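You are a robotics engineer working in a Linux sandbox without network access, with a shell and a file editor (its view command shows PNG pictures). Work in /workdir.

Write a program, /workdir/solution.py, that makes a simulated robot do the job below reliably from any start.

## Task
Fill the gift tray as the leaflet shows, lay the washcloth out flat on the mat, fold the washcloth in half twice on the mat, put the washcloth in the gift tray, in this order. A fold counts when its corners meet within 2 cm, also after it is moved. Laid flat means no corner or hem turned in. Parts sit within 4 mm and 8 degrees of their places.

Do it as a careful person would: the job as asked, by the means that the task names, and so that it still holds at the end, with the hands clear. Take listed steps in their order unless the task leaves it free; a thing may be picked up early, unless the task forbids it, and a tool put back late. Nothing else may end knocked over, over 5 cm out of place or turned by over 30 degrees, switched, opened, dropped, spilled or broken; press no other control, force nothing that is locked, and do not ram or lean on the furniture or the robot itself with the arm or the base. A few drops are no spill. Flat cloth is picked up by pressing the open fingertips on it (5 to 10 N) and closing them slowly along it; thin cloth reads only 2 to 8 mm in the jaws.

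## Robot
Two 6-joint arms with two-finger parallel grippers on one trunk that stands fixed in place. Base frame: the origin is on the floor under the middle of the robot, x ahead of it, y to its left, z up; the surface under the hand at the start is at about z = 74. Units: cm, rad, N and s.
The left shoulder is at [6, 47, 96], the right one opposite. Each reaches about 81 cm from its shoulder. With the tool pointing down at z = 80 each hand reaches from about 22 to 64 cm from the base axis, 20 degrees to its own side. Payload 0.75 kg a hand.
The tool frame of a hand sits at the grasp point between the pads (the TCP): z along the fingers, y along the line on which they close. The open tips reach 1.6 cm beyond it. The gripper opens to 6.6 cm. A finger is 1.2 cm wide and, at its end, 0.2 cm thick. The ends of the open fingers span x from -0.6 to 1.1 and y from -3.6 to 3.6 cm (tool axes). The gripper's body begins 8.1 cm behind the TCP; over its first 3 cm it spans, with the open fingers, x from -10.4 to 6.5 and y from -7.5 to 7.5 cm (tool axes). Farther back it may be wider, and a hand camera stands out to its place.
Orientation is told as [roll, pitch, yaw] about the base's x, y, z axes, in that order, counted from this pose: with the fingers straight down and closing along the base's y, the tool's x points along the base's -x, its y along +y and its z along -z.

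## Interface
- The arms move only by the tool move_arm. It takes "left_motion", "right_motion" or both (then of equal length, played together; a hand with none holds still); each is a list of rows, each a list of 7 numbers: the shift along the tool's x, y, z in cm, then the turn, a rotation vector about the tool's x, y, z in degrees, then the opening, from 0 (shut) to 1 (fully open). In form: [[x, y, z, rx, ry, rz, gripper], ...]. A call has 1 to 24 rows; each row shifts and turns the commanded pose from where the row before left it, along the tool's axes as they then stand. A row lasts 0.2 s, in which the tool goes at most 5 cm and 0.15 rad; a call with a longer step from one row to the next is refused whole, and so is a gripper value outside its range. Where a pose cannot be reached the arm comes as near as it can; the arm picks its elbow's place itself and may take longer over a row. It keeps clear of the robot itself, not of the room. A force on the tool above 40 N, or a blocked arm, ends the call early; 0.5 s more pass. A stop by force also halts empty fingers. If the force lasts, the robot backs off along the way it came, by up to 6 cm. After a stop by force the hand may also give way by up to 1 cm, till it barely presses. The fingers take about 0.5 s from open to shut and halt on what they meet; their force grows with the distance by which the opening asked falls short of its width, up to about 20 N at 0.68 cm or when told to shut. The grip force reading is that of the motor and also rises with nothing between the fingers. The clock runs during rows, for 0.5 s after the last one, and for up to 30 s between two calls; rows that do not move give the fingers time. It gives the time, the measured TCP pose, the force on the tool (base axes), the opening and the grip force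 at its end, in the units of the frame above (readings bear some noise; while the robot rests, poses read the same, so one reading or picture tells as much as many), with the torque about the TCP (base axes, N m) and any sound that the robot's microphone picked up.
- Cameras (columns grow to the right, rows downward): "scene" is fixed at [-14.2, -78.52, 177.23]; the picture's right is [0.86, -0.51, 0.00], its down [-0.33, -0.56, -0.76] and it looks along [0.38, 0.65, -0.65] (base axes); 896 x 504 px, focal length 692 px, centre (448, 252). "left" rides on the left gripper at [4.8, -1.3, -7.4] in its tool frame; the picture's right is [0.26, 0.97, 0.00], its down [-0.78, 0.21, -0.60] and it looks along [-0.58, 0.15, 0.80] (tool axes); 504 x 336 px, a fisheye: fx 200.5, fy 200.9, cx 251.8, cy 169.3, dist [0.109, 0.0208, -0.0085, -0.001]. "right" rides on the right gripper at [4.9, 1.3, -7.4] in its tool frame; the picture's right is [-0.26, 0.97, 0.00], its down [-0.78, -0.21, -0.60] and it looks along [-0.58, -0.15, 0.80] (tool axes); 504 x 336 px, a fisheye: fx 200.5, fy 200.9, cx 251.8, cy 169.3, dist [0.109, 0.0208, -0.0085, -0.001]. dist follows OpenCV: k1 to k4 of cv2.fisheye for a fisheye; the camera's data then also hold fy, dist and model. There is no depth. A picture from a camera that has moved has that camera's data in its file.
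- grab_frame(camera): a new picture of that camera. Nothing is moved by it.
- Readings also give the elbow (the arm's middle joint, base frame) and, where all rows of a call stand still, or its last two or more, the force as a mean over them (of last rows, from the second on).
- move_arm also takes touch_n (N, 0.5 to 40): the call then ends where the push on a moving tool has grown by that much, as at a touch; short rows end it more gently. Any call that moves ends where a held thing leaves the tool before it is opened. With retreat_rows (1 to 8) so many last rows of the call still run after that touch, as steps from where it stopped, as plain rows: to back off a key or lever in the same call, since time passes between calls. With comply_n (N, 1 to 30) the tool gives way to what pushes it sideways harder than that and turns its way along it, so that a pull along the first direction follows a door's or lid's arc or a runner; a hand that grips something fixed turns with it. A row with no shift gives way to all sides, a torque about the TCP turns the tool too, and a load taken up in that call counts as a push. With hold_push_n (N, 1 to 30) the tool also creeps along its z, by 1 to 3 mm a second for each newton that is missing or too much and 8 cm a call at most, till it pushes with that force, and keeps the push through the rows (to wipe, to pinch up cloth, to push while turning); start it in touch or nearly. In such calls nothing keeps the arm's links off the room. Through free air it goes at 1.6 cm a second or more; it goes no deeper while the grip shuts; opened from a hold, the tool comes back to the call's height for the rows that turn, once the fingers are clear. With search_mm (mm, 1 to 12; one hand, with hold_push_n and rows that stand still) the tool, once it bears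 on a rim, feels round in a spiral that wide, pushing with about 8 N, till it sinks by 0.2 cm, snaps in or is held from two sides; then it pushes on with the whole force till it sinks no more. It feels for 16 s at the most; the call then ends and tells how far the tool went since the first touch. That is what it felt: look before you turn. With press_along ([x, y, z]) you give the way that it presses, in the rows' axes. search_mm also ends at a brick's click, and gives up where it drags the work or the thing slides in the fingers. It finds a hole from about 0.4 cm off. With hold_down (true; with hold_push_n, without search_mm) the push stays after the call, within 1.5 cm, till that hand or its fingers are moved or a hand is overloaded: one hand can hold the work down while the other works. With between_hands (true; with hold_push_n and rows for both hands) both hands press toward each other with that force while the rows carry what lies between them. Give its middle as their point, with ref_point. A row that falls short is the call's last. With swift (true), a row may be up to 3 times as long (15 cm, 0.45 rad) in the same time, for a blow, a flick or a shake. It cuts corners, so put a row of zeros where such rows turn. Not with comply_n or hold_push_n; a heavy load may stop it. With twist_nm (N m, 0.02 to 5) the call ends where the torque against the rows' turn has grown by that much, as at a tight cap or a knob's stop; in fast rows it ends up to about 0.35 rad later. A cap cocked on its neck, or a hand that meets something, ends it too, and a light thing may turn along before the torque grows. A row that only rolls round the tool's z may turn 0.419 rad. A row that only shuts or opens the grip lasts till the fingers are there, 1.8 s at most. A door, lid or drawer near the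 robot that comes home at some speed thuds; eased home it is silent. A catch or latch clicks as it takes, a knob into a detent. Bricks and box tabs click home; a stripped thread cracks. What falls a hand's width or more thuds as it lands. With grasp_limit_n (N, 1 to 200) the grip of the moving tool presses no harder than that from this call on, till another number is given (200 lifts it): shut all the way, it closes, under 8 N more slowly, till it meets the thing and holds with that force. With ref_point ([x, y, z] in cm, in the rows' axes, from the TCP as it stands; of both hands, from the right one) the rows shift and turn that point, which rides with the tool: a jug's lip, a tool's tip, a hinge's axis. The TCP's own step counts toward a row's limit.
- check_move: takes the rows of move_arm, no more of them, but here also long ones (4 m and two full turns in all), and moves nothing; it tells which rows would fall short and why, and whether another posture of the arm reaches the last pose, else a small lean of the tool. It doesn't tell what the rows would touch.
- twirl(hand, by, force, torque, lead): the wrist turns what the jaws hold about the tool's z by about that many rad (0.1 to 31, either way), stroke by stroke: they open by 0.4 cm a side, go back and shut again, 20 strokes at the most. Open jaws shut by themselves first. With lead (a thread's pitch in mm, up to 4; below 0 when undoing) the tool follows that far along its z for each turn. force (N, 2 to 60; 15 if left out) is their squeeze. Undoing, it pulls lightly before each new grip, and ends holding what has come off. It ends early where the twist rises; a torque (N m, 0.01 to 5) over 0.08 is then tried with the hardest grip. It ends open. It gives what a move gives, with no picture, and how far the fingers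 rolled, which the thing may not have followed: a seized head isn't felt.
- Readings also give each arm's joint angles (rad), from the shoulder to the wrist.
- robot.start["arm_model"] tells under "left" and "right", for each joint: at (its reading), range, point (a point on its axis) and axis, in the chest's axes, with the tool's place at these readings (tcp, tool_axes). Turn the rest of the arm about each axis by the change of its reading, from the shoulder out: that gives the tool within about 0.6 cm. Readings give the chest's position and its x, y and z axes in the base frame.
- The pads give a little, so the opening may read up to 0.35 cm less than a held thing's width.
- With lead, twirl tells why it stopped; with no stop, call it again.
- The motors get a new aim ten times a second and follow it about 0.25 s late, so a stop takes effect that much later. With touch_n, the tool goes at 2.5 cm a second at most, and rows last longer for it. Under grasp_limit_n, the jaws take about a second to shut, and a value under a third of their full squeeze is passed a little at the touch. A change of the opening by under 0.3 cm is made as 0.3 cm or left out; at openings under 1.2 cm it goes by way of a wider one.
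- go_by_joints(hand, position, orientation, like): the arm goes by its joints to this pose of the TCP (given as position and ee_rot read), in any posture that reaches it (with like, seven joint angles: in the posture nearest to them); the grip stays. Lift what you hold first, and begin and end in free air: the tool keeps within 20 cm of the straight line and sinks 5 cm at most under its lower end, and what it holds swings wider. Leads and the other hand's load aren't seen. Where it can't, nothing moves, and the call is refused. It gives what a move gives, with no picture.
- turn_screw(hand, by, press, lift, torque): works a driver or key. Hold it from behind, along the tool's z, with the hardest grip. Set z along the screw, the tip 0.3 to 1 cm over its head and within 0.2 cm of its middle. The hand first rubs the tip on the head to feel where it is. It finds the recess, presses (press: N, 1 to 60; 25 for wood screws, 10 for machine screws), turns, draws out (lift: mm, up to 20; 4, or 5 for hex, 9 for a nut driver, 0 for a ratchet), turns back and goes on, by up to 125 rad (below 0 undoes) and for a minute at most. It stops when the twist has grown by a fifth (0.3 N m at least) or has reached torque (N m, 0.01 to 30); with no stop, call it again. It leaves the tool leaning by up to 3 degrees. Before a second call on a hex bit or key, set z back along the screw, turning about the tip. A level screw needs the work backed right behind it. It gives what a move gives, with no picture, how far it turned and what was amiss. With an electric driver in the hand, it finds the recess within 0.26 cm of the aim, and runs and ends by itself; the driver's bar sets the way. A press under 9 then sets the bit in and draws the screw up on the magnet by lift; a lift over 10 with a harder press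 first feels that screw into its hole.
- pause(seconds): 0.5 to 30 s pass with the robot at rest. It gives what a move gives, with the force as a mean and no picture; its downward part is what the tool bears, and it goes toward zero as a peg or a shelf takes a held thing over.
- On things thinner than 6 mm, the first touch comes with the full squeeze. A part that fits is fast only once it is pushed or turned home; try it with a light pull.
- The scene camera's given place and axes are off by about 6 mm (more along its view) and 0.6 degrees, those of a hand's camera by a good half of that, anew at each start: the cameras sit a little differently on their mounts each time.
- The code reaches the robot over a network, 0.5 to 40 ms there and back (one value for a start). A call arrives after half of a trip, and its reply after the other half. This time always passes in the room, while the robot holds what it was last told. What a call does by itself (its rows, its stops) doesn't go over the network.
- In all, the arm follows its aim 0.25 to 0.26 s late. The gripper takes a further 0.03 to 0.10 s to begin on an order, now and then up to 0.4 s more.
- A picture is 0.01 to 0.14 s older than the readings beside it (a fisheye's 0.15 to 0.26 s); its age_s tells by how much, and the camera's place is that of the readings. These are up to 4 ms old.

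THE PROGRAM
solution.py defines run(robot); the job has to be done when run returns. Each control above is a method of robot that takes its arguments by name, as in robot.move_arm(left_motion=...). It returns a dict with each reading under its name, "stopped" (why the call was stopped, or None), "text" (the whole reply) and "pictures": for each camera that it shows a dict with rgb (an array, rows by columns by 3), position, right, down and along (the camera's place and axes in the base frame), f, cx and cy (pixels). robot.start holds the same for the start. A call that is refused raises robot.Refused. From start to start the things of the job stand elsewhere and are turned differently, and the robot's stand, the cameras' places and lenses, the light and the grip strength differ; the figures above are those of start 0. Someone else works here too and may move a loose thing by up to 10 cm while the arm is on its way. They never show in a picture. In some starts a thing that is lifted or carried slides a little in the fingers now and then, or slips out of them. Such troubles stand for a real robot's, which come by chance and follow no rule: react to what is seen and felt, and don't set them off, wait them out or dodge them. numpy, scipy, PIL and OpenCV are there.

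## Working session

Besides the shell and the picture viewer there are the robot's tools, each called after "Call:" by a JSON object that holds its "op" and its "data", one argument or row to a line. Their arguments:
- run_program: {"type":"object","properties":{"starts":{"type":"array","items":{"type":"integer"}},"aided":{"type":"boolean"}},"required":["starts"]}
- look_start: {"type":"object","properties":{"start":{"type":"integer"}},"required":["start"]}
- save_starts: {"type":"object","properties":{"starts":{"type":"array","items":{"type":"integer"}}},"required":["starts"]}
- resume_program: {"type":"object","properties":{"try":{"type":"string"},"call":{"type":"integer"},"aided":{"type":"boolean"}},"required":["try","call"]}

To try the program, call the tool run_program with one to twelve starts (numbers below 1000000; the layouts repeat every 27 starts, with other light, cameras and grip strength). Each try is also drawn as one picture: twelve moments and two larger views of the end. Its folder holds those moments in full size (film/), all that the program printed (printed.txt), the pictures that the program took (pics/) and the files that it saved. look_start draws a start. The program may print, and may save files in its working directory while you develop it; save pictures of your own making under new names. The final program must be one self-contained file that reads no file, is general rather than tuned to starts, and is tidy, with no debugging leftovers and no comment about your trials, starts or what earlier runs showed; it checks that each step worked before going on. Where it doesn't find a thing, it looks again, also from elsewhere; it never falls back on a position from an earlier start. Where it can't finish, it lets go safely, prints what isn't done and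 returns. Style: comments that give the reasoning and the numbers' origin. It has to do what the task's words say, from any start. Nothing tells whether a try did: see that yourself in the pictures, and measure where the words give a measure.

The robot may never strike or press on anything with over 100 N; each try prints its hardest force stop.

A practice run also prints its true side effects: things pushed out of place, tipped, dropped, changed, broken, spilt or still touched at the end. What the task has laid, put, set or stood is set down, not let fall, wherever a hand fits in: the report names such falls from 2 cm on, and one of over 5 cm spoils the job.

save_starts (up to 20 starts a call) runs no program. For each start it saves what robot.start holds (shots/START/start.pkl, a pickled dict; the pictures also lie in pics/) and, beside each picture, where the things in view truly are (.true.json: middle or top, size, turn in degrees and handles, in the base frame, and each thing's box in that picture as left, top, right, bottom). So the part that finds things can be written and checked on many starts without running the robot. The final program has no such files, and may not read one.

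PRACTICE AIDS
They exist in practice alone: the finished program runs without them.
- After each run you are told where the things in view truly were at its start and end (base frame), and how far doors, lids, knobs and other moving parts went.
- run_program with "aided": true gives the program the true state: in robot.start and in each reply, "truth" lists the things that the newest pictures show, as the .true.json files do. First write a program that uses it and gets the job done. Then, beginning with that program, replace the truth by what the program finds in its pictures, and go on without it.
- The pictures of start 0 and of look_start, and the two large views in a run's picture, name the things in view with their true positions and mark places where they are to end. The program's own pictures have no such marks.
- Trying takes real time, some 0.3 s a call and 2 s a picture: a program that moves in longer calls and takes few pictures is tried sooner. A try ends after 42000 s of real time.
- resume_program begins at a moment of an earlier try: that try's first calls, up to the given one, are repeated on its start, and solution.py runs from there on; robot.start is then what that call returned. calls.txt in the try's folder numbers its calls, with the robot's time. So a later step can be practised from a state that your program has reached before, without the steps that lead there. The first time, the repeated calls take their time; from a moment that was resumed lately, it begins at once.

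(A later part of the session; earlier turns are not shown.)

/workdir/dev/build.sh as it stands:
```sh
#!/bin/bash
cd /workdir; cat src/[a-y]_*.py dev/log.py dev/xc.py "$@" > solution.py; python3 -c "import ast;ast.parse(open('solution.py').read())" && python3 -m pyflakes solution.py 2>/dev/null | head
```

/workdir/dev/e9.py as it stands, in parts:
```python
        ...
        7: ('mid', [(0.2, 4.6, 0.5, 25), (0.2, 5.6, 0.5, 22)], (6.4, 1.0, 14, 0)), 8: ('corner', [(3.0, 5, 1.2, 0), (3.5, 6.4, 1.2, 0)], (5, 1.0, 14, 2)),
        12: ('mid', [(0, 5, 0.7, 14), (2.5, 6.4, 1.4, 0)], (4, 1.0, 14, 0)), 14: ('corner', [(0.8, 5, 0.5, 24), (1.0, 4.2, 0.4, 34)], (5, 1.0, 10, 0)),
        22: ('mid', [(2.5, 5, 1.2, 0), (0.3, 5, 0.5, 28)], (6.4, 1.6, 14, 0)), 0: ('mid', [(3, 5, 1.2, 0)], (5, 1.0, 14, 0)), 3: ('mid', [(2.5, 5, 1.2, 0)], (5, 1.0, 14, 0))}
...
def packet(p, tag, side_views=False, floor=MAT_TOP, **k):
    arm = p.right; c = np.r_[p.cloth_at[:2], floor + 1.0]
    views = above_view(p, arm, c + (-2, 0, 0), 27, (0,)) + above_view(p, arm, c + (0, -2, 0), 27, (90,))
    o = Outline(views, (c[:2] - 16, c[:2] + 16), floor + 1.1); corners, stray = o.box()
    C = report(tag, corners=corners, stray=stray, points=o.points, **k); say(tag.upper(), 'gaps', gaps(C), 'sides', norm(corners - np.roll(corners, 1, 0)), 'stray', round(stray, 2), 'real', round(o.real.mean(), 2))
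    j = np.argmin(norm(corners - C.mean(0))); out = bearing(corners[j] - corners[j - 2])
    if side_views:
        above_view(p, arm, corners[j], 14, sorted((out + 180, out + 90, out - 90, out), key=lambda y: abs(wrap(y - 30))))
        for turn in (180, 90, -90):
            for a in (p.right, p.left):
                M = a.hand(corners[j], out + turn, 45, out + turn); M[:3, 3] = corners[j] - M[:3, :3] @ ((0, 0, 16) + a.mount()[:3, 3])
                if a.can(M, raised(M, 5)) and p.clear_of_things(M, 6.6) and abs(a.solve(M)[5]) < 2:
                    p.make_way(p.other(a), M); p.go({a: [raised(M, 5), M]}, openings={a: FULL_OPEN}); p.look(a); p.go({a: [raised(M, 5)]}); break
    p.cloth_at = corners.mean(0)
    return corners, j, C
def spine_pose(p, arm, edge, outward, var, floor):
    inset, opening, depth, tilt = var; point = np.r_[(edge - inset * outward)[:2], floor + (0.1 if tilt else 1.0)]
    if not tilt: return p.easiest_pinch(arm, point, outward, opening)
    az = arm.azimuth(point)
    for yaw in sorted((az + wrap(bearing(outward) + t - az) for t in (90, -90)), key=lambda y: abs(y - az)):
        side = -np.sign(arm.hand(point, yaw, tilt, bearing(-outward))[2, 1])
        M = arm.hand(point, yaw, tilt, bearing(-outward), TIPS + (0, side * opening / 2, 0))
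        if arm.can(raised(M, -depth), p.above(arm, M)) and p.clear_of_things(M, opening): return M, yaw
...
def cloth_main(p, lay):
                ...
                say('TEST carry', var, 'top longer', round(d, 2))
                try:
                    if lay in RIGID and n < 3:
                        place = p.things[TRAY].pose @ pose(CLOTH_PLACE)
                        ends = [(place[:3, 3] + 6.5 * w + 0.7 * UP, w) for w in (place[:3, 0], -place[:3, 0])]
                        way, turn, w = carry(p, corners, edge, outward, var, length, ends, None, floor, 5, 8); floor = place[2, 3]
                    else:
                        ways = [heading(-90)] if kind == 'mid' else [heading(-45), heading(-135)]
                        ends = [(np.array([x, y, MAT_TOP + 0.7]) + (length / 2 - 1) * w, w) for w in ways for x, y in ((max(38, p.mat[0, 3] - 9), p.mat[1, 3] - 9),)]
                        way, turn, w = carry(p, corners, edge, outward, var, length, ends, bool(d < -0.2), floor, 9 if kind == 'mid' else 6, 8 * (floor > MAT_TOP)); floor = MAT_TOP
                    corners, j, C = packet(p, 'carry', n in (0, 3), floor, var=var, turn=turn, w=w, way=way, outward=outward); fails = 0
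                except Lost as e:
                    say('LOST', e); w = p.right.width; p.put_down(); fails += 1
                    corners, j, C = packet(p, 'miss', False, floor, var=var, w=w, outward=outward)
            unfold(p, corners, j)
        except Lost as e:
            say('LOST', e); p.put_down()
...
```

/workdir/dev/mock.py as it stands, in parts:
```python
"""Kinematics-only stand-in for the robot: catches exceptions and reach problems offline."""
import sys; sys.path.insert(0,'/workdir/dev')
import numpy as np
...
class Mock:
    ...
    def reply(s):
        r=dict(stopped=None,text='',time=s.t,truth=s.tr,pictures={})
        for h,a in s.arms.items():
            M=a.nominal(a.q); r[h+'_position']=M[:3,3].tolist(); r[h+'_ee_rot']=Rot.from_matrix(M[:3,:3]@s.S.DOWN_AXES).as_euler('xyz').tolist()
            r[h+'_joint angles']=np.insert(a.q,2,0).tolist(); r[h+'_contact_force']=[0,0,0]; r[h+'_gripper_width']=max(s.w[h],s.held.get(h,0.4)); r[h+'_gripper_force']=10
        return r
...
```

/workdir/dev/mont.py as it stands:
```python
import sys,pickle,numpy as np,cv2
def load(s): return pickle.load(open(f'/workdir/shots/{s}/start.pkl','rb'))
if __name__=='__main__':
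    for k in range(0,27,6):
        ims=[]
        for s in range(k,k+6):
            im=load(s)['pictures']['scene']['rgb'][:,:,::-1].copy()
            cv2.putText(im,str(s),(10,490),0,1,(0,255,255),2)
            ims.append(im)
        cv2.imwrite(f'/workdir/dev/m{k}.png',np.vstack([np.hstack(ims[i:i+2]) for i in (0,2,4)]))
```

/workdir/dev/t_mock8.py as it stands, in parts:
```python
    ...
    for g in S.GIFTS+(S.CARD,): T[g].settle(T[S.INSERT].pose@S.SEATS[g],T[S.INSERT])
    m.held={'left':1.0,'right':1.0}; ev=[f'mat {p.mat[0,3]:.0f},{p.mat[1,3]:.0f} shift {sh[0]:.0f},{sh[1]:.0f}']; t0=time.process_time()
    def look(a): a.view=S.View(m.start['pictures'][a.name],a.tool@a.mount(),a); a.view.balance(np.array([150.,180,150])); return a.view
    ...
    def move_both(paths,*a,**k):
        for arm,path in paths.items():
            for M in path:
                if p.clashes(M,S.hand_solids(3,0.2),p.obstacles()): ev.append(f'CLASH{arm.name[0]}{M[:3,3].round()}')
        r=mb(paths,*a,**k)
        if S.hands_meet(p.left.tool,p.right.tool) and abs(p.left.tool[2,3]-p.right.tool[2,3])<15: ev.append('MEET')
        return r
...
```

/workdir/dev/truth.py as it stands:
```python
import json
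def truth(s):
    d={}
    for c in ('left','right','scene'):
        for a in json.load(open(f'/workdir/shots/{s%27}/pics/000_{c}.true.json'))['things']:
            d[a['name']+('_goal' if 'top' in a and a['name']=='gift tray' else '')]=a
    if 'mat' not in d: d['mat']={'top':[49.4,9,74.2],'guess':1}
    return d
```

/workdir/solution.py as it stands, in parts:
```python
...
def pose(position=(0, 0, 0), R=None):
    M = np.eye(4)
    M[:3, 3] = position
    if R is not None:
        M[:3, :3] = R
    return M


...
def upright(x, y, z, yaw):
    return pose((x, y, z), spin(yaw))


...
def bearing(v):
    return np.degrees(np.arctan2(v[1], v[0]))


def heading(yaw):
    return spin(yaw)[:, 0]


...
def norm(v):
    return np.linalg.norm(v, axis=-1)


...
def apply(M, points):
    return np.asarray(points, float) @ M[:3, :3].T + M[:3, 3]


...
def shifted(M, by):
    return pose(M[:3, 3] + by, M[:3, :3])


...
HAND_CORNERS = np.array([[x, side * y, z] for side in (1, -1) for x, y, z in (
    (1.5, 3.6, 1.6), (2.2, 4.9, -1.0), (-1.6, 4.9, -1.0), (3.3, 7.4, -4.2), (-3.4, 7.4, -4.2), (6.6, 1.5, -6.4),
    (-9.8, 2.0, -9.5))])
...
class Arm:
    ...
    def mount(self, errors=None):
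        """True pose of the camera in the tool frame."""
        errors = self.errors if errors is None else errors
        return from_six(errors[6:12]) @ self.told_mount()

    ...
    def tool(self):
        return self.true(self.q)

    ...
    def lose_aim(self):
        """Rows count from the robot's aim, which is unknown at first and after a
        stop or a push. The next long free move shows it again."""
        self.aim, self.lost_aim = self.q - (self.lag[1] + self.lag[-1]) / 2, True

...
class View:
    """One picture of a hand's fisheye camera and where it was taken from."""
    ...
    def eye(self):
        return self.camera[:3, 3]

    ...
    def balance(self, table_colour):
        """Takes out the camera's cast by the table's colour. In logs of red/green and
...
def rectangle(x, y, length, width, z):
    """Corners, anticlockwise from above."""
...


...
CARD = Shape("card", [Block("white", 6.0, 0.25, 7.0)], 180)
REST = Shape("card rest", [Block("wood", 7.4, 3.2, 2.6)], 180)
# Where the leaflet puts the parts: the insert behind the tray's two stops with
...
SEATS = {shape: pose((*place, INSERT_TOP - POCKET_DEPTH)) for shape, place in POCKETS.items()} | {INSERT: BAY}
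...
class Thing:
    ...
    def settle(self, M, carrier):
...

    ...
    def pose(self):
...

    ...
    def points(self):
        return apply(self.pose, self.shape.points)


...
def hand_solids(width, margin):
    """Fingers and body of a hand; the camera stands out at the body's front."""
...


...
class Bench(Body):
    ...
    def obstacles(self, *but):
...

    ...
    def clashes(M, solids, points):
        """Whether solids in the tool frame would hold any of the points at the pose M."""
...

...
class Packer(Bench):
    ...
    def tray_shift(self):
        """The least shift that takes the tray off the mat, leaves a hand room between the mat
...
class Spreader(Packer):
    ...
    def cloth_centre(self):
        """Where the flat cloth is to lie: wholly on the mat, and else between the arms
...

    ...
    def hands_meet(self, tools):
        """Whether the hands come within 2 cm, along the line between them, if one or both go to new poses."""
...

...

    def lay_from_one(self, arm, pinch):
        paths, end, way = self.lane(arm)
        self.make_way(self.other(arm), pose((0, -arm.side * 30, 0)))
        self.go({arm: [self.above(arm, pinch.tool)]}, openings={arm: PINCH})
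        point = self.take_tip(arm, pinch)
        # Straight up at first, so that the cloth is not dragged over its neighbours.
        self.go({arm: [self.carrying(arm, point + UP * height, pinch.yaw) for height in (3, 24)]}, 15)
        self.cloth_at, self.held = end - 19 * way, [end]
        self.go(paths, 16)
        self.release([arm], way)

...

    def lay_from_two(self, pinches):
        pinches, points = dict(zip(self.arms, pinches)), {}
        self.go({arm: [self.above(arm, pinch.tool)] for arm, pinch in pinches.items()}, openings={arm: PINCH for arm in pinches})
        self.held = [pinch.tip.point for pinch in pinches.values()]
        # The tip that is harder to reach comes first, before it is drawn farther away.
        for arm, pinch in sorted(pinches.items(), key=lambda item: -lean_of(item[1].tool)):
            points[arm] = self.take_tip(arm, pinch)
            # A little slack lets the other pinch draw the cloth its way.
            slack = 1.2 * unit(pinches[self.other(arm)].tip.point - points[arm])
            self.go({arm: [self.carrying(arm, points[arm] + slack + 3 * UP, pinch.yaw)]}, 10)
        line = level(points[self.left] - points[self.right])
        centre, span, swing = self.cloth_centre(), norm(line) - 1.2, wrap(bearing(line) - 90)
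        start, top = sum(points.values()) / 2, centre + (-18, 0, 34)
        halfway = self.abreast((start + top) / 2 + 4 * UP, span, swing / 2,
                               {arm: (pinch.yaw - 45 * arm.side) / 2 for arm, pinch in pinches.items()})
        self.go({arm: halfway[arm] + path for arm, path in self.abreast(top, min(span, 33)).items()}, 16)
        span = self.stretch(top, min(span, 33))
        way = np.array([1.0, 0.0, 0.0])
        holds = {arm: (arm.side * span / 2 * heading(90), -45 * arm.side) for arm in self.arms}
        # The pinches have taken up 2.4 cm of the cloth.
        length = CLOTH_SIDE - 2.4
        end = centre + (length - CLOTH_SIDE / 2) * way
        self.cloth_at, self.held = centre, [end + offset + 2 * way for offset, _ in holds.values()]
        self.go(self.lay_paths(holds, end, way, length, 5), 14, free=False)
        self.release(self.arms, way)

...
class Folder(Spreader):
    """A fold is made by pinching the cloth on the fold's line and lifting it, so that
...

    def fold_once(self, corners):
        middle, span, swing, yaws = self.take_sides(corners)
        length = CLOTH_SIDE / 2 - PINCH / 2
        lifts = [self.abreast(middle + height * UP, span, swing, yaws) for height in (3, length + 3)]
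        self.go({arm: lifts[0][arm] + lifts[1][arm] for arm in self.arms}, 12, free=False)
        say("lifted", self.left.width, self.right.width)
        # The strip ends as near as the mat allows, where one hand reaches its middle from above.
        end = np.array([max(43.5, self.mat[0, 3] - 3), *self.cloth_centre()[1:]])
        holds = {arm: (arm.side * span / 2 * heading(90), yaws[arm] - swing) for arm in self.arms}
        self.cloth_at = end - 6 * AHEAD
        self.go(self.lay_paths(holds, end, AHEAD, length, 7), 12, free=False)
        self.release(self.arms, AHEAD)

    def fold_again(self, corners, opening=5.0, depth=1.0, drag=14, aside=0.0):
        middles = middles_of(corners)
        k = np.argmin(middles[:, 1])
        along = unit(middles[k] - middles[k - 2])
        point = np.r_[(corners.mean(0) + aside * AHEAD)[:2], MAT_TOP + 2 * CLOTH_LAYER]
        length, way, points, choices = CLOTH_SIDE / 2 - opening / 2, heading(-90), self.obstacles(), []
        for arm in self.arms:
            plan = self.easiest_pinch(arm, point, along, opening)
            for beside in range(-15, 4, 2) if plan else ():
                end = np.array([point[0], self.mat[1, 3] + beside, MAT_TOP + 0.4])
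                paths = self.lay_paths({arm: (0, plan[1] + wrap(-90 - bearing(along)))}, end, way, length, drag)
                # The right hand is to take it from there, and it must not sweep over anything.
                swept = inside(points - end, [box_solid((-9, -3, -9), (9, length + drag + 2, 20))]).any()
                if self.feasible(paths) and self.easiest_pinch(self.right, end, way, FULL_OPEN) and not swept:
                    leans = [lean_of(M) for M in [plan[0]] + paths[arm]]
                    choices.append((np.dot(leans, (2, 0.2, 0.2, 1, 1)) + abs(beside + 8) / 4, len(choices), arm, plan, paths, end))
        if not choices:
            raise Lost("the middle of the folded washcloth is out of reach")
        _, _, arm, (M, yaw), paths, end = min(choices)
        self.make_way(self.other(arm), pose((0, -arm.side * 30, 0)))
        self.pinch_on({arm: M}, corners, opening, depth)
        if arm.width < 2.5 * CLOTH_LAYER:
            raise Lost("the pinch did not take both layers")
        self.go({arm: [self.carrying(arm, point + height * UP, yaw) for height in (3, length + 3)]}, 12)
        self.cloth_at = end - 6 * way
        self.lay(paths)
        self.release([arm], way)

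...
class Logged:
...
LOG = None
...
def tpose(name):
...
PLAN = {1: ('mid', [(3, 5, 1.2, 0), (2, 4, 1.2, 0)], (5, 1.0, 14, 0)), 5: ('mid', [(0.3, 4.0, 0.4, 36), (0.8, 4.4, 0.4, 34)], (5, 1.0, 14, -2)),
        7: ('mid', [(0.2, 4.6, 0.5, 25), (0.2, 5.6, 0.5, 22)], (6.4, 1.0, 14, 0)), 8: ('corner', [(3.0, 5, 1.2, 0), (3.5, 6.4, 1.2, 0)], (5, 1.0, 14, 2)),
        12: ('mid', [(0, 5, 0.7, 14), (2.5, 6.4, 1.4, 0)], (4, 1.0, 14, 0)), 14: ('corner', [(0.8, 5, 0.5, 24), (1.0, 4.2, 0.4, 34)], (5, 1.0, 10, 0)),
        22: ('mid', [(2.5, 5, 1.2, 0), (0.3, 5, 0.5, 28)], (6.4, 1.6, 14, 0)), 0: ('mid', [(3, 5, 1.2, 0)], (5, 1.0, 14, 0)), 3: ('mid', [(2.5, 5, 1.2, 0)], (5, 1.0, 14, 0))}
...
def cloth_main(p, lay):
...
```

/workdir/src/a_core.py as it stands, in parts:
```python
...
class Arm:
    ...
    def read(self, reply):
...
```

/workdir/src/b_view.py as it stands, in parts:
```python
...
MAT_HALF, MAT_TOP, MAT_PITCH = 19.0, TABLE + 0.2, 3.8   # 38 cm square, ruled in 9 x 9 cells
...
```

```bash
cd /workdir; cat > dev/t_mock9.py <<'E'
"""Kinematic mock of e9's cloth loop."""
import sys,os,time; sys.path.insert(0,'/workdir/dev'); sys.path.insert(0,'/workdir'); os.chdir('/tmp')
import solution as S, numpy as np, traceback, cv2
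from mock import Mock
Real=S.Outline
class Fake(Real):
    def __init__(s,poly):
        P=np.c_[poly,np.full(len(poly),74.45)]; P=np.r_[P,P[:1]]; L=np.r_[0,np.cumsum(S.norm(np.diff(P,axis=0)))]; m=np.arange(0,L[-1],S.CELL)
        s.points=S.gaussian_filter1d(np.array([np.interp(m,L,a) for a in P.T]).T,1.2,axis=0,mode='wrap'); s.real=np.ones(len(m),bool); s.middle=s.points.mean(0); s.area=cv2.contourArea(np.float32(poly))
def rect(c,a,b,yaw=0): return S.apply(S.upright(c[0],c[1],74.45,yaw),S.rectangle(0,0,a,b,0))
for n in [int(a) for a in sys.argv[1:]] or S.PLAN:
    m=Mock(S,n); S.LOG=S.Logged(m); S.G=np.eye(4); p=S.Folder(S.LOG); p.mat=S.upright(*S.LOG.truth['mat']['top'],0); S.LIMIT=420
    for a in p.arms: a.lag={1:np.zeros(6),-1:np.zeros(6)}; a.lose_aim()
    T=p.things; T[S.TRAY].settle(S.tpose('tray'),None); 'card rest' in S.LOG.truth and T[S.REST].settle(S.tpose('card rest'),None)
    sh=p.tray_shift(); T[S.TRAY].settle(S.shifted(T[S.TRAY].pose,sh),None); T[S.INSERT].settle(T[S.TRAY].pose@S.BAY,T[S.TRAY])
    for g in S.GIFTS+(S.CARD,): T[g].settle(T[S.INSERT].pose@S.SEATS[g],T[S.INSERT])
    m.held={'left':1.0,'right':1.0}; ev=[f'mat {p.mat[0,3]:.0f},{p.mat[1,3]:.0f}']; t0=time.process_time()
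    def look(a): a.view=S.View(m.start['pictures'][a.name],a.tool@a.mount(),a); a.view.balance(np.array([150.,180,150])); ev.append('L'); return a.view
    p.look=look; p.still_there=lambda *a:True
    st=dict(size=(29.7,29.7,9),way=S.heading(-90))
    def poly():
        a,b,y=st['size']; return rect(p.cloth_at,a,b,y)
    S.Outline=lambda *a,**k: Fake(poly()[:,:2])
    def ct():
        P=poly(); j=np.argmin(P@(st['way']+0.3*np.cross(S.UP,st['way']))); return P[[j]*4]+[[0,0,0],[0.3,0,.6],[0,.3,1.2],[0,0.6*np.random.randn(),1.8]],1.0
    S.cloth_truth=ct
    sp=p.span; p.span=lambda:min(sp(),26.6); mb=p.move_both
    def move_both(paths,*a,**k):
        for arm,path in paths.items():
            for M in path:
                if p.clashes(M,S.hand_solids(3,0.2),p.obstacles()): ev.append(f'CLASH{arm.name[0]}{M[:3,3].round()}')
                if S.apply(M,S.HAND_CORNERS[2:])[:,2].min()<74.8: ev.append('LOW')
        r=mb(paths,*a,**k)
        if p.hands_meet({}) and abs(p.left.tool[2,3]-p.right.tool[2,3])<15: ev.append('MEET')
        return r
    p.move_both=move_both
    def after(name,size):
        f=getattr(p,name)
        def g(*a,**k):
            r=f(*a,**k); st['size']=size; st['way']=S.heading(-90); ev.append(f'{name}{p.cloth_at[:2].round()}'); return r
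        setattr(p,name,g)
    after('slide',(29.7,29.7,1)); after('fold_once',(15.3,29.7,1)); after('fold_again',(15.3,15.3,1)); after('lay_from_one',(14,33,60)); after('lay_from_two',(29.7,29.7,8))
    if not hasattr(S,'_c'): S._c=S.carry
    def carry(*a,**k):
        r=S._c(*a,**k); st['way']=r[0]; st['size']=(15.3,15.3,S.bearing(r[0])+(45 if S.PLAN[n][0]=='corner' else 0)); ev.append(f'carry{r[1]}{p.cloth_at[:2].round()}'); return r
    S.carry=carry
    p.cloth_at=p.cloth_centre()+(2.5,0,0)
    try: S.cloth_main(p,n)
    except S.TimeUp: pass
    except Exception: ev.append(traceback.format_exc()[-700:])
    print(n,' '.join(ev).replace('L L','LL').replace('L L','LL'),'cpu',round(time.process_time()-t0),[e[1]['text'] for e in S.LOG.log if e[0]=='note' and e[1].get('text','')[:4] in('LOST',)],flush=True)
E
python3 dev/t_mock9.py 2>&1 | cut -c1-900
```

```text
1 mat 44,-6 LLLLOW LOW slide[42. -3.] LLLLOW LOW fold_once[38. -3.] LLLLOW fold_again[ 38. -15.] LLLLLLOW carry180[ 38. -15.] LLLLLLOW carry0[ 38. -15.] LLLOW carry0[ 38. -15.] LLLOW carry0[ 38. -15.] LLLLLLOW carry180[ 38. -15.] LLLOW carry0[ 38. -15.] LLLOW carry0[ 38. -15.] LLLLOW lay_from_one[38. -3.] LLLLOW LLOW lay_from_two[42. -3.] LLLLOW LOW slide[42. -3.] LLLLOW LOW fold_once[38. -3.] LLLLOW fold_again[ 38. -15.] LLLLLLOW carry180[ 38. -15.] LLLLL cpu 6 []
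5 mat 39,-1 LLLLOW LOW slide[42.  0.] LLLLOW LOW fold_once[38.  0.] LLLLOW fold_again[36.  4.] LLLLOW LOW LOW carry0[ 38. -10.] LLLLLLLLLLLLOW lay_from_one[38.  0.] LLLLOW LLOW lay_from_two[42.  0.] LLLLOW LOW slide[42.  0.] LLLLOW LOW fold_once[38.  0.] LLLLOW fold_again[36.  4.] LLLLOW LOW LOW carry0[ 38. -10.] LLLLLLLLLLLLOW lay_from_one[38.  0.] LLLLOW LLOW lay_from_two[42.  0.] LLLLOW LOW slide[42.  0.] LLLLOW LOW fold_once[38.  0.] LLLLOW fold_again[36.  4.] LLLLOW LOW LOW carry180[ 38. -10.] LLLL cpu 7 ['LOST no spine pose', 'LOST no spine pose', 'LOST no spine pose', 'LOST no spine pose', 'LOST no spine pose', 'LOST no spine pose']
7 mat 39,-21 LLLLOW LOW slide[ 42. -18.] LLLLOW LOW fold_once[ 38. -18.] LLLLOW fold_again[ 37. -24.] LLLLLOW LOW carry0[ 38. -30.] LLLLLLLLLLL lay_from_one[41. -9.] LLLLOW LLOW LOW lay_from_two[ 42. -18.] LLLLOW LOW LOW LOW slide[ 42. -18.] LLLLOW LOW fold_once[ 38. -18.] LLLLOW fold_again[ 37. -24.] LLLLLOW LOW carry180[ 38. -30.] LLLLLLLLLLL lay_from_one[41. -9.] LLLLOW LLOW LOW lay_from_two[ 42. -18.] LLLLOW LOW LOW LOW slide[ 42. -18.] LLLLOW LOW fold_once[ 38. -18.] LLLLOW fold_again[ 37. -24.] LLLLLOW LOW carry180[ 38. -30.] LLLL cpu 8 ['LOST no spine pose', 'LOST no spine pose', 'LOST no spine pose', 'LOST no spine pose', 'LOST no spine pose', 'LOST no spine pose']
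8 mat 39,-11 LLLLOW LOW slide[42. -8.] LLLLOW LOW fold_once[38. -8.] LLLLOW fold_again[ 39. -20.] LLLLLOW carry0[ 38. -20.] LLLLLOW carry0[ 38. -20.] LLLOW carry0[ 38. -20.] LLLOW carry0[ 38. -20.] LLLLLOW carry0[ 38. -20.] LLLOW carry0[ 38. -20.] LLLOW carry0[ 38. -20.] LLLLOW lay_from_one[38. -3.] LLLLOW LLOW LOW lay_from_two[42. -8.] LLLLOW LOW slide[42. -8.] LLLLOW LOW fold_once[38. -8.] LLLLOW fold_again[ 39. -20.] LLLLLOW carry0[ 38. -20.] LLLLLOW carry0[ 38. -20.] LLLOW carry0[ 38. -20.] LL cpu 6 []
12 mat 49,-11 LLLLOW LOW slide[47. -8.] LLLLOW LOW fold_once[40. -8.] LLLLOW fold_again[ 40. -20.] LLLLLOW carry0[ 40. -20.] LLLLLOW carry0[ 40. -20.] LLLOW carry0[ 40. -20.] LLLOW carry0[ 40. -20.] LLLLLOW carry0[ 40. -20.] LLLOW carry0[ 40. -20.] LLLOW carry0[ 40. -20.] LLLLOW lay_from_one[38. -3.] LLLLOW LLOW LOW lay_from_two[47. -8.] LLLLOW LOW slide[47. -8.] LLLLOW LOW fold_once[40. -8.] LLLLOW fold_again[ 40. -20.] LLLLLOW carry0[ 40. -20.] LLLLLOW carry0[ 40. -20.] LLLOW carry180[ 40. -20.] LL cpu 6 []
14 mat 39,-1 LLLLOW LOW slide[42.  0.] LLLLOW LOW fold_once[38.  0.] LLLLOW fold_again[38.  6.] LLLLOW LOW lay_from_one[38.  0.] LLLLOW LLOW lay_from_two[42.  0.] LLLLOW LOW slide[42.  0.] LLLLOW LOW fold_once[38.  0.] LLLLOW fold_again[38.  6.] LLLLOW LOW lay_from_one[38.  0.] LLLLOW LLOW lay_from_two[42.  0.] LLLLOW LOW slide[42.  0.] LLLLOW LOW fold_once[38.  0.] LLLLOW fold_again[38.  6.] LLLLOW LOW lay_from_one[38.  0.] LLLLOW LLOW lay_from_two[42.  0.] LLLLOW LOW slide[42.  0.] LLLLOW LOW fold_once[38.  0.] cpu 7 ['LOST no spine pose', 'LOST no spine pose', 'LOST no spine pose', 'LOST no spine pose', 'LOST no spine pose', 'LOST no spine pose', 'LOST no spine pose', 'LOST no spine pose', 'LOST no spine pose']
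22 mat 39,-11 LLLLOW LOW slide[42. -8.] LLLLOW LOW fold_once[38. -8.] LLLLOW fold_again[ 37. -20.] LLLLLOW carry0[ 38. -20.] LLLLLLLOW carry0[ 38. -20.] LLLLLOW carry0[ 38. -20.] LLLLLOW carry0[ 38. -20.] LLLLOW lay_from_one[38. -3.] LLLLOW LLOW LOW lay_from_two[42. -8.] LLLLOW LOW slide[42. -8.] LLLLOW LOW fold_once[38. -8.] LLLLOW fold_again[ 37. -20.] LLLLLLLOW carry0[ 38. -20.] LLLLLOW carry0[ 38. -20.] LLLLLLLOW carry0[ 38. -20.] LLLLLLOW lay_from_one[38. -3.] cpu 6 ['LOST no spine pose', 'LOST no spine pose', 'LOST no spine pose', 'LOST no spine pose', 'LOST no spine pose', 'LOST no spine pose', 'LOST no spine pose']
0 mat 39,9 LLLLOW LOW slide[42.  6.] LLLLOW LOW fold_once[38.  6.] LLLLOW fold_again[38.  6.] LLLOW carry0[ 34. -27.] LLLL CLASHr[ 33. -31.  76.] LOW carry0[ 34. -27.] LL CLASHr[ 33. -31.  76.] LOW carry0[ 34. -27.] LL CLASHr[ 33. -31.  76.] LOW carry180[38.  0.] LLLLLOW carry0[38.  0.] LLLOW carry0[38.  0.] LLLOW carry0[38.  0.] LLLLOW LOW lay_from_one[41.  3.] LLLLOW LLOW lay_from_two[42.  6.] LLLLOW LOW slide[42.  6.] LLLLOW LOW fold_once[38.  6.] LLLLOW fold_again[38.  6.] LLLOW carry0[ 34. -27.] LLLL CLASHr[ 33. -31.  76.] LOW carry0[ 34. -27.] LL CLASHr[ 33. -31.  76.] LOW carry0[ 34. -27.] LL cpu 6 []
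3 mat 39,-1 LLLLOW LOW slide[42.  0.] LLLLOW LOW fold_once[38.  0.] LLLLOW fold_again[38.  6.] LLLOW carry0[ 38. -37.] LLL CLASHr[ 33. -40.  76.] LOW carry0[ 38. -37.] LL CLASHr[ 33. -40.  76.] LOW carry0[ 38. -37.] LL CLASHr[ 33. -40.  76.] LOW carry0[ 38. -10.] LLLLLOW carry0[ 38. -10.] LLLOW carry0[ 38. -10.] LLLOW carry0[ 38. -10.] LLLLOW lay_from_one[41.  0.] LLLLOW LLOW lay_from_two[42.  0.] LLLLOW LOW slide[42.  0.] LLLLOW LOW fold_once[38.  0.] LLLLOW fold_again[38.  6.] LLLOW carry0[ 38. -37.] LLL CLASHr[ 33. -40.  76.] LOW carry0[ 38. -37.] LL CLASHr[ 33. -40.  76.] LOW carry0[ 38. -37.] LL cpu 6 []
```

```bash
cd /workdir; python3 - <<'E'
def sub(f,a,b):
    s=open(f).read(); assert s.count(a)==1,(f,a); open(f,'w').write(s.replace(a,b))
f='dev/e9.py'
sub(f,"14: ('corner'","9: ('corner'")
sub(f,"""for w in ways for x, y in ((max(38, p.mat[0, 3] - 9), p.mat[1, 3] - 9),)]
""","""for w in ways for x in (max(38, p.mat[0, 3] - 9),) for y in p.mat[1, 3] + np.array([-9, -6, -3, 0, 3, 6])]
                        ends = [(e, w) for e, w in ends if all(spine_pose(p, p.right, e + s * w, w, v, MAT_TOP) for v in variants for s in (0, 3))]
""")
sub('dev/t_mock9.py',"if S.apply(M,S.HAND_CORNERS[2:])[:,2].min()<74.8","if S.apply(M,S.HAND_CORNERS[S.HAND_CORNERS[:,2]<-2])[:,2].min()<74.8")
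E
bash dev/build.sh dev/e9.py; python3 dev/t_mock9.py 5 7 9 22 8 2>&1 | cut -c1-600
```

```text
5 mat 39,-1 LLL slide[42.  0.] LLL fold_once[38.  0.] LLL fold_again[36.  4.] LLL carry0[38.  2.] LLL carry180[38.  2.] L carry0[38.  2.] L carry0[38.  2.] LLL carry0[38.  2.] L carry0[38.  2.] L carry0[38.  2.] LL lay_from_one[38.  0.] LLLL lay_from_two[42.  0.] LLL slide[42.  0.] LLL fold_once[38.  0.] LLL fold_again[36.  4.] LLL carry0[38.  2.] LLL carry0[38.  2.] L carry0[38.  2.] L carry0[38.  2.] LLL carry0[38.  2.] L cpu 7 []
7 mat 39,-21 LLL slide[ 42. -18.] LLL fold_once[ 38. -18.] LLL fold_again[ 37. -24.] LLLL carry0[ 38. -15.] LLLLL carry180[ 38. -15.] LL carry0[ 38. -15.] LL carry180[ 38. -15.] LLLLL carry0[ 38. -15.] LL carry0[ 38. -15.] LL carry0[ 38. -15.] LLL lay_from_one[41. -9.] LLLL lay_from_two[ 42. -18.] LLL slide[ 42. -18.] LLL fold_once[ 38. -18.] LLL fold_again[ 37. -24.] LLLL carry0[ 38. -15.] LLLLL cpu 7 []
9 mat 39,-11 LLL slide[42. -8.] LLL fold_once[38. -8.] LLL fold_again[ 37. -18.] LLLL carry0[38. -5.] LLL carry0[38. -5.] LL carry0[38. -5.] LL carry0[38. -5.] LLL carry0[38. -5.] LL carry0[38. -5.] LL carry0[38. -5.] LLL lay_from_one[38. -3.] LLLL lay_from_two[42. -8.] LLL slide[42. -8.] LLL fold_once[38. -8.] LLL fold_again[ 37. -18.] LLLL carry0[38. -5.] LLL carry0[38. -5.] LL carry0[38. -5.] LL carry0[38. -5.] LLL cpu 7 []
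22 mat 39,-11 LLL slide[42. -8.] LLL fold_once[38. -8.] LLL fold_again[ 37. -20.] LLLL carry180[38. -5.] LLL carry0[38. -5.] LL carry0[38. -5.] LL carry180[38. -5.] LLL carry0[38. -5.] LL carry0[38. -5.] LL carry180[38. -5.] LLL lay_from_one[38. -3.] LLLL lay_from_two[42. -8.] LLL slide[42. -8.] LLL fold_once[38. -8.] LLL fold_again[ 37. -20.] LLLLLL carry0[38. -5.] LL carry0[38. -5.] LL carry0[38. -5.] LLL cpu 7 ['LOST no spine pose']
8 mat 39,-11 LLL slide[42. -8.] LLL fold_once[38. -8.] LLL fold_again[ 39. -20.] LLLL carry0[38. -5.] LLL carry0[38. -5.] LL carry0[38. -5.] LL carry0[38. -5.] LLL carry0[38. -5.] LL carry0[38. -5.] LL carry0[38. -5.] LLL lay_from_one[38. -3.] LLLL lay_from_two[42. -8.] LLL slide[42. -8.] LLL fold_once[38. -8.] LLL fold_again[ 39. -20.] LLLL carry0[38. -5.] LLL carry0[38. -5.] LL carry0[38. -5.] LL carry0[38. -5.] LLL cpu 12 []
```

```bash
cd /workdir; python3 - <<'E'
def sub(f,a,b):
    s=open(f).read(); assert s.count(a)==1,(f,a); open(f,'w').write(s.replace(a,b))
f='dev/e9.py'
sub(f,"""for v in variants for s in (0, 3))]
""","""for v in variants for s in (0, 3))]
                        ends = [(e, w) for e, w in ends if e[1] < min(e[1] for e, _ in ends) + 4]
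""")
sub(f,"27, (0,))","27, (0, 20, 45))"); sub(f,"27, (90,))","27, (90, 70, 45))")
E
bash dev/build.sh dev/e9.py; python3 dev/t_mock9.py 5 9 1 0 2>&1 | cut -c1-300; python3 dev/t_mock7.py 2>&1 | tail -27 | cut -c1-150 | head -8; bash dev/build.sh dev/e9.py
```

```text
5 mat 39,-1 LLL slide[42.  0.] LLL fold_once[38.  0.] LLL fold_again[36.  4.] LLL carry0[38. -1.] LLLL carry0[38. -1.] LL carry0[38. -1.] LL carry0[38. -1.] LLLL carry0[38. -1.] LL carry0[38. -1.] LL carry0[38. -1.] LLL lay_from_one[38.  0.] LLLL lay_from_two[42.  0.] LLL slide[42.  0.] LLL fold_onc
9 mat 39,-11 LLL slide[42. -8.] LLL fold_once[38. -8.] LLL fold_again[ 37. -18.] LLLL carry0[ 38. -17.] LLLL carry0[ 38. -17.] LL carry0[ 38. -17.] LL carry0[ 38. -17.] LLLL carry0[ 38. -17.] LL carry0[ 38. -17.] LL carry0[ 38. -17.] LLL lay_from_one[38. -3.] LLLL lay_from_two[42. -8.] LLL slide[42.
1 mat 44,-6 LLL slide[42. -3.] LLL fold_once[38. -3.] LLL fold_again[ 38. -15.] LLLLL carry0[ 38. -12.] LLLL carry0[ 38. -12.] LL carry180[ 38. -12.] LL carry0[ 38. -12.] LLLL carry0[ 38. -12.] LL carry0[ 38. -12.] LL carry0[ 38. -12.] LLL lay_from_one[38. -3.] LLLL lay_from_two[42. -3.] LLL slide[4
0 mat 39,9 LLL slide[42.  6.] LLL fold_once[38.  6.] LLL fold_again[38.  6.] LL carry0[ 34. -27.] LLLL CLASHr[ 33. -31.  76.] carry0[ 34. -27.] LL CLASHr[ 33. -31.  76.] carry0[ 34. -27.] LL CLASHr[ 33. -31.  76.] carry180[38.  3.] LLL carry0[38.  3.] L carry0[38.  3.] L carry0[38.  3.] LL lay_from_
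0 shift [ 0. -6.] r:tray l:card r >30,0,-108 push 23.1>31.6 l:insert/0.6 >42,0,-87 r:insert/0.6 (-5,10h) r:card (-0,-4) r:soap (0,10) r:candle (-5,-4)
1 shift [ 2. -5.] r:tray l:insert >30,0,-89 r:insert (5,-4) l:card r >30,0,-63 r:card (0,-4) r:soap (0,10) r:candle (0,4) r:bottle (5,4) r:lip ba (5,4
2 shift [0. 0.] push 23.2>30.2 l:insert >30,0,91 r:insert (0,-4) l:card r >30,0,-93 r:card/0.4 (0,4) r:soap (0,10) r:candle (0,4) r:bottle (5,4) r:lip
3 shift [  1. -11.] r:tray l:card r >30,0,-125 push 25.4>27.4 l:insert/0.6 >42,0,-87 r:insert/0.6 (-5,10h) r:card (-0,-4) r:soap (0,10) r:candle (-5,-
4 shift [-8. -2.] r:tray l:insert >30,0,-84 r:insert (5,-4) l:card r >30,0,-57 r:card (-0,-4) r:soap (-0,10) r:candle (-5,-4) r:bottle (0,4) r:lip ba 
5 shift [  0. -14.] r:tray l:insert >30,0,-87 r:insert (5,-4) l:card r >30,0,-63 r:card (0,-4) r:soap (0,-4) r:candle (0,-4) r:bottle (5,4) r:lip ba (
6 shift [ 7. -7.] r:tray l:insert >30,0,-64 r:insert (0,-4) l:card l:card r >30,0,-70 r:card (0,4) r:soap (0,-4) r:candle (-0,4) r:bottle (5,4) r:lip 
7 shift [  0. -15.] r:tray l:card r >34,0,-81 push 24.0>27.5 l:insert/1.6 >30,-12,-54 r:insert (0,-4) r:card (0,4) r:soap (0,-4) r:candle (0,4) r:bott
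```

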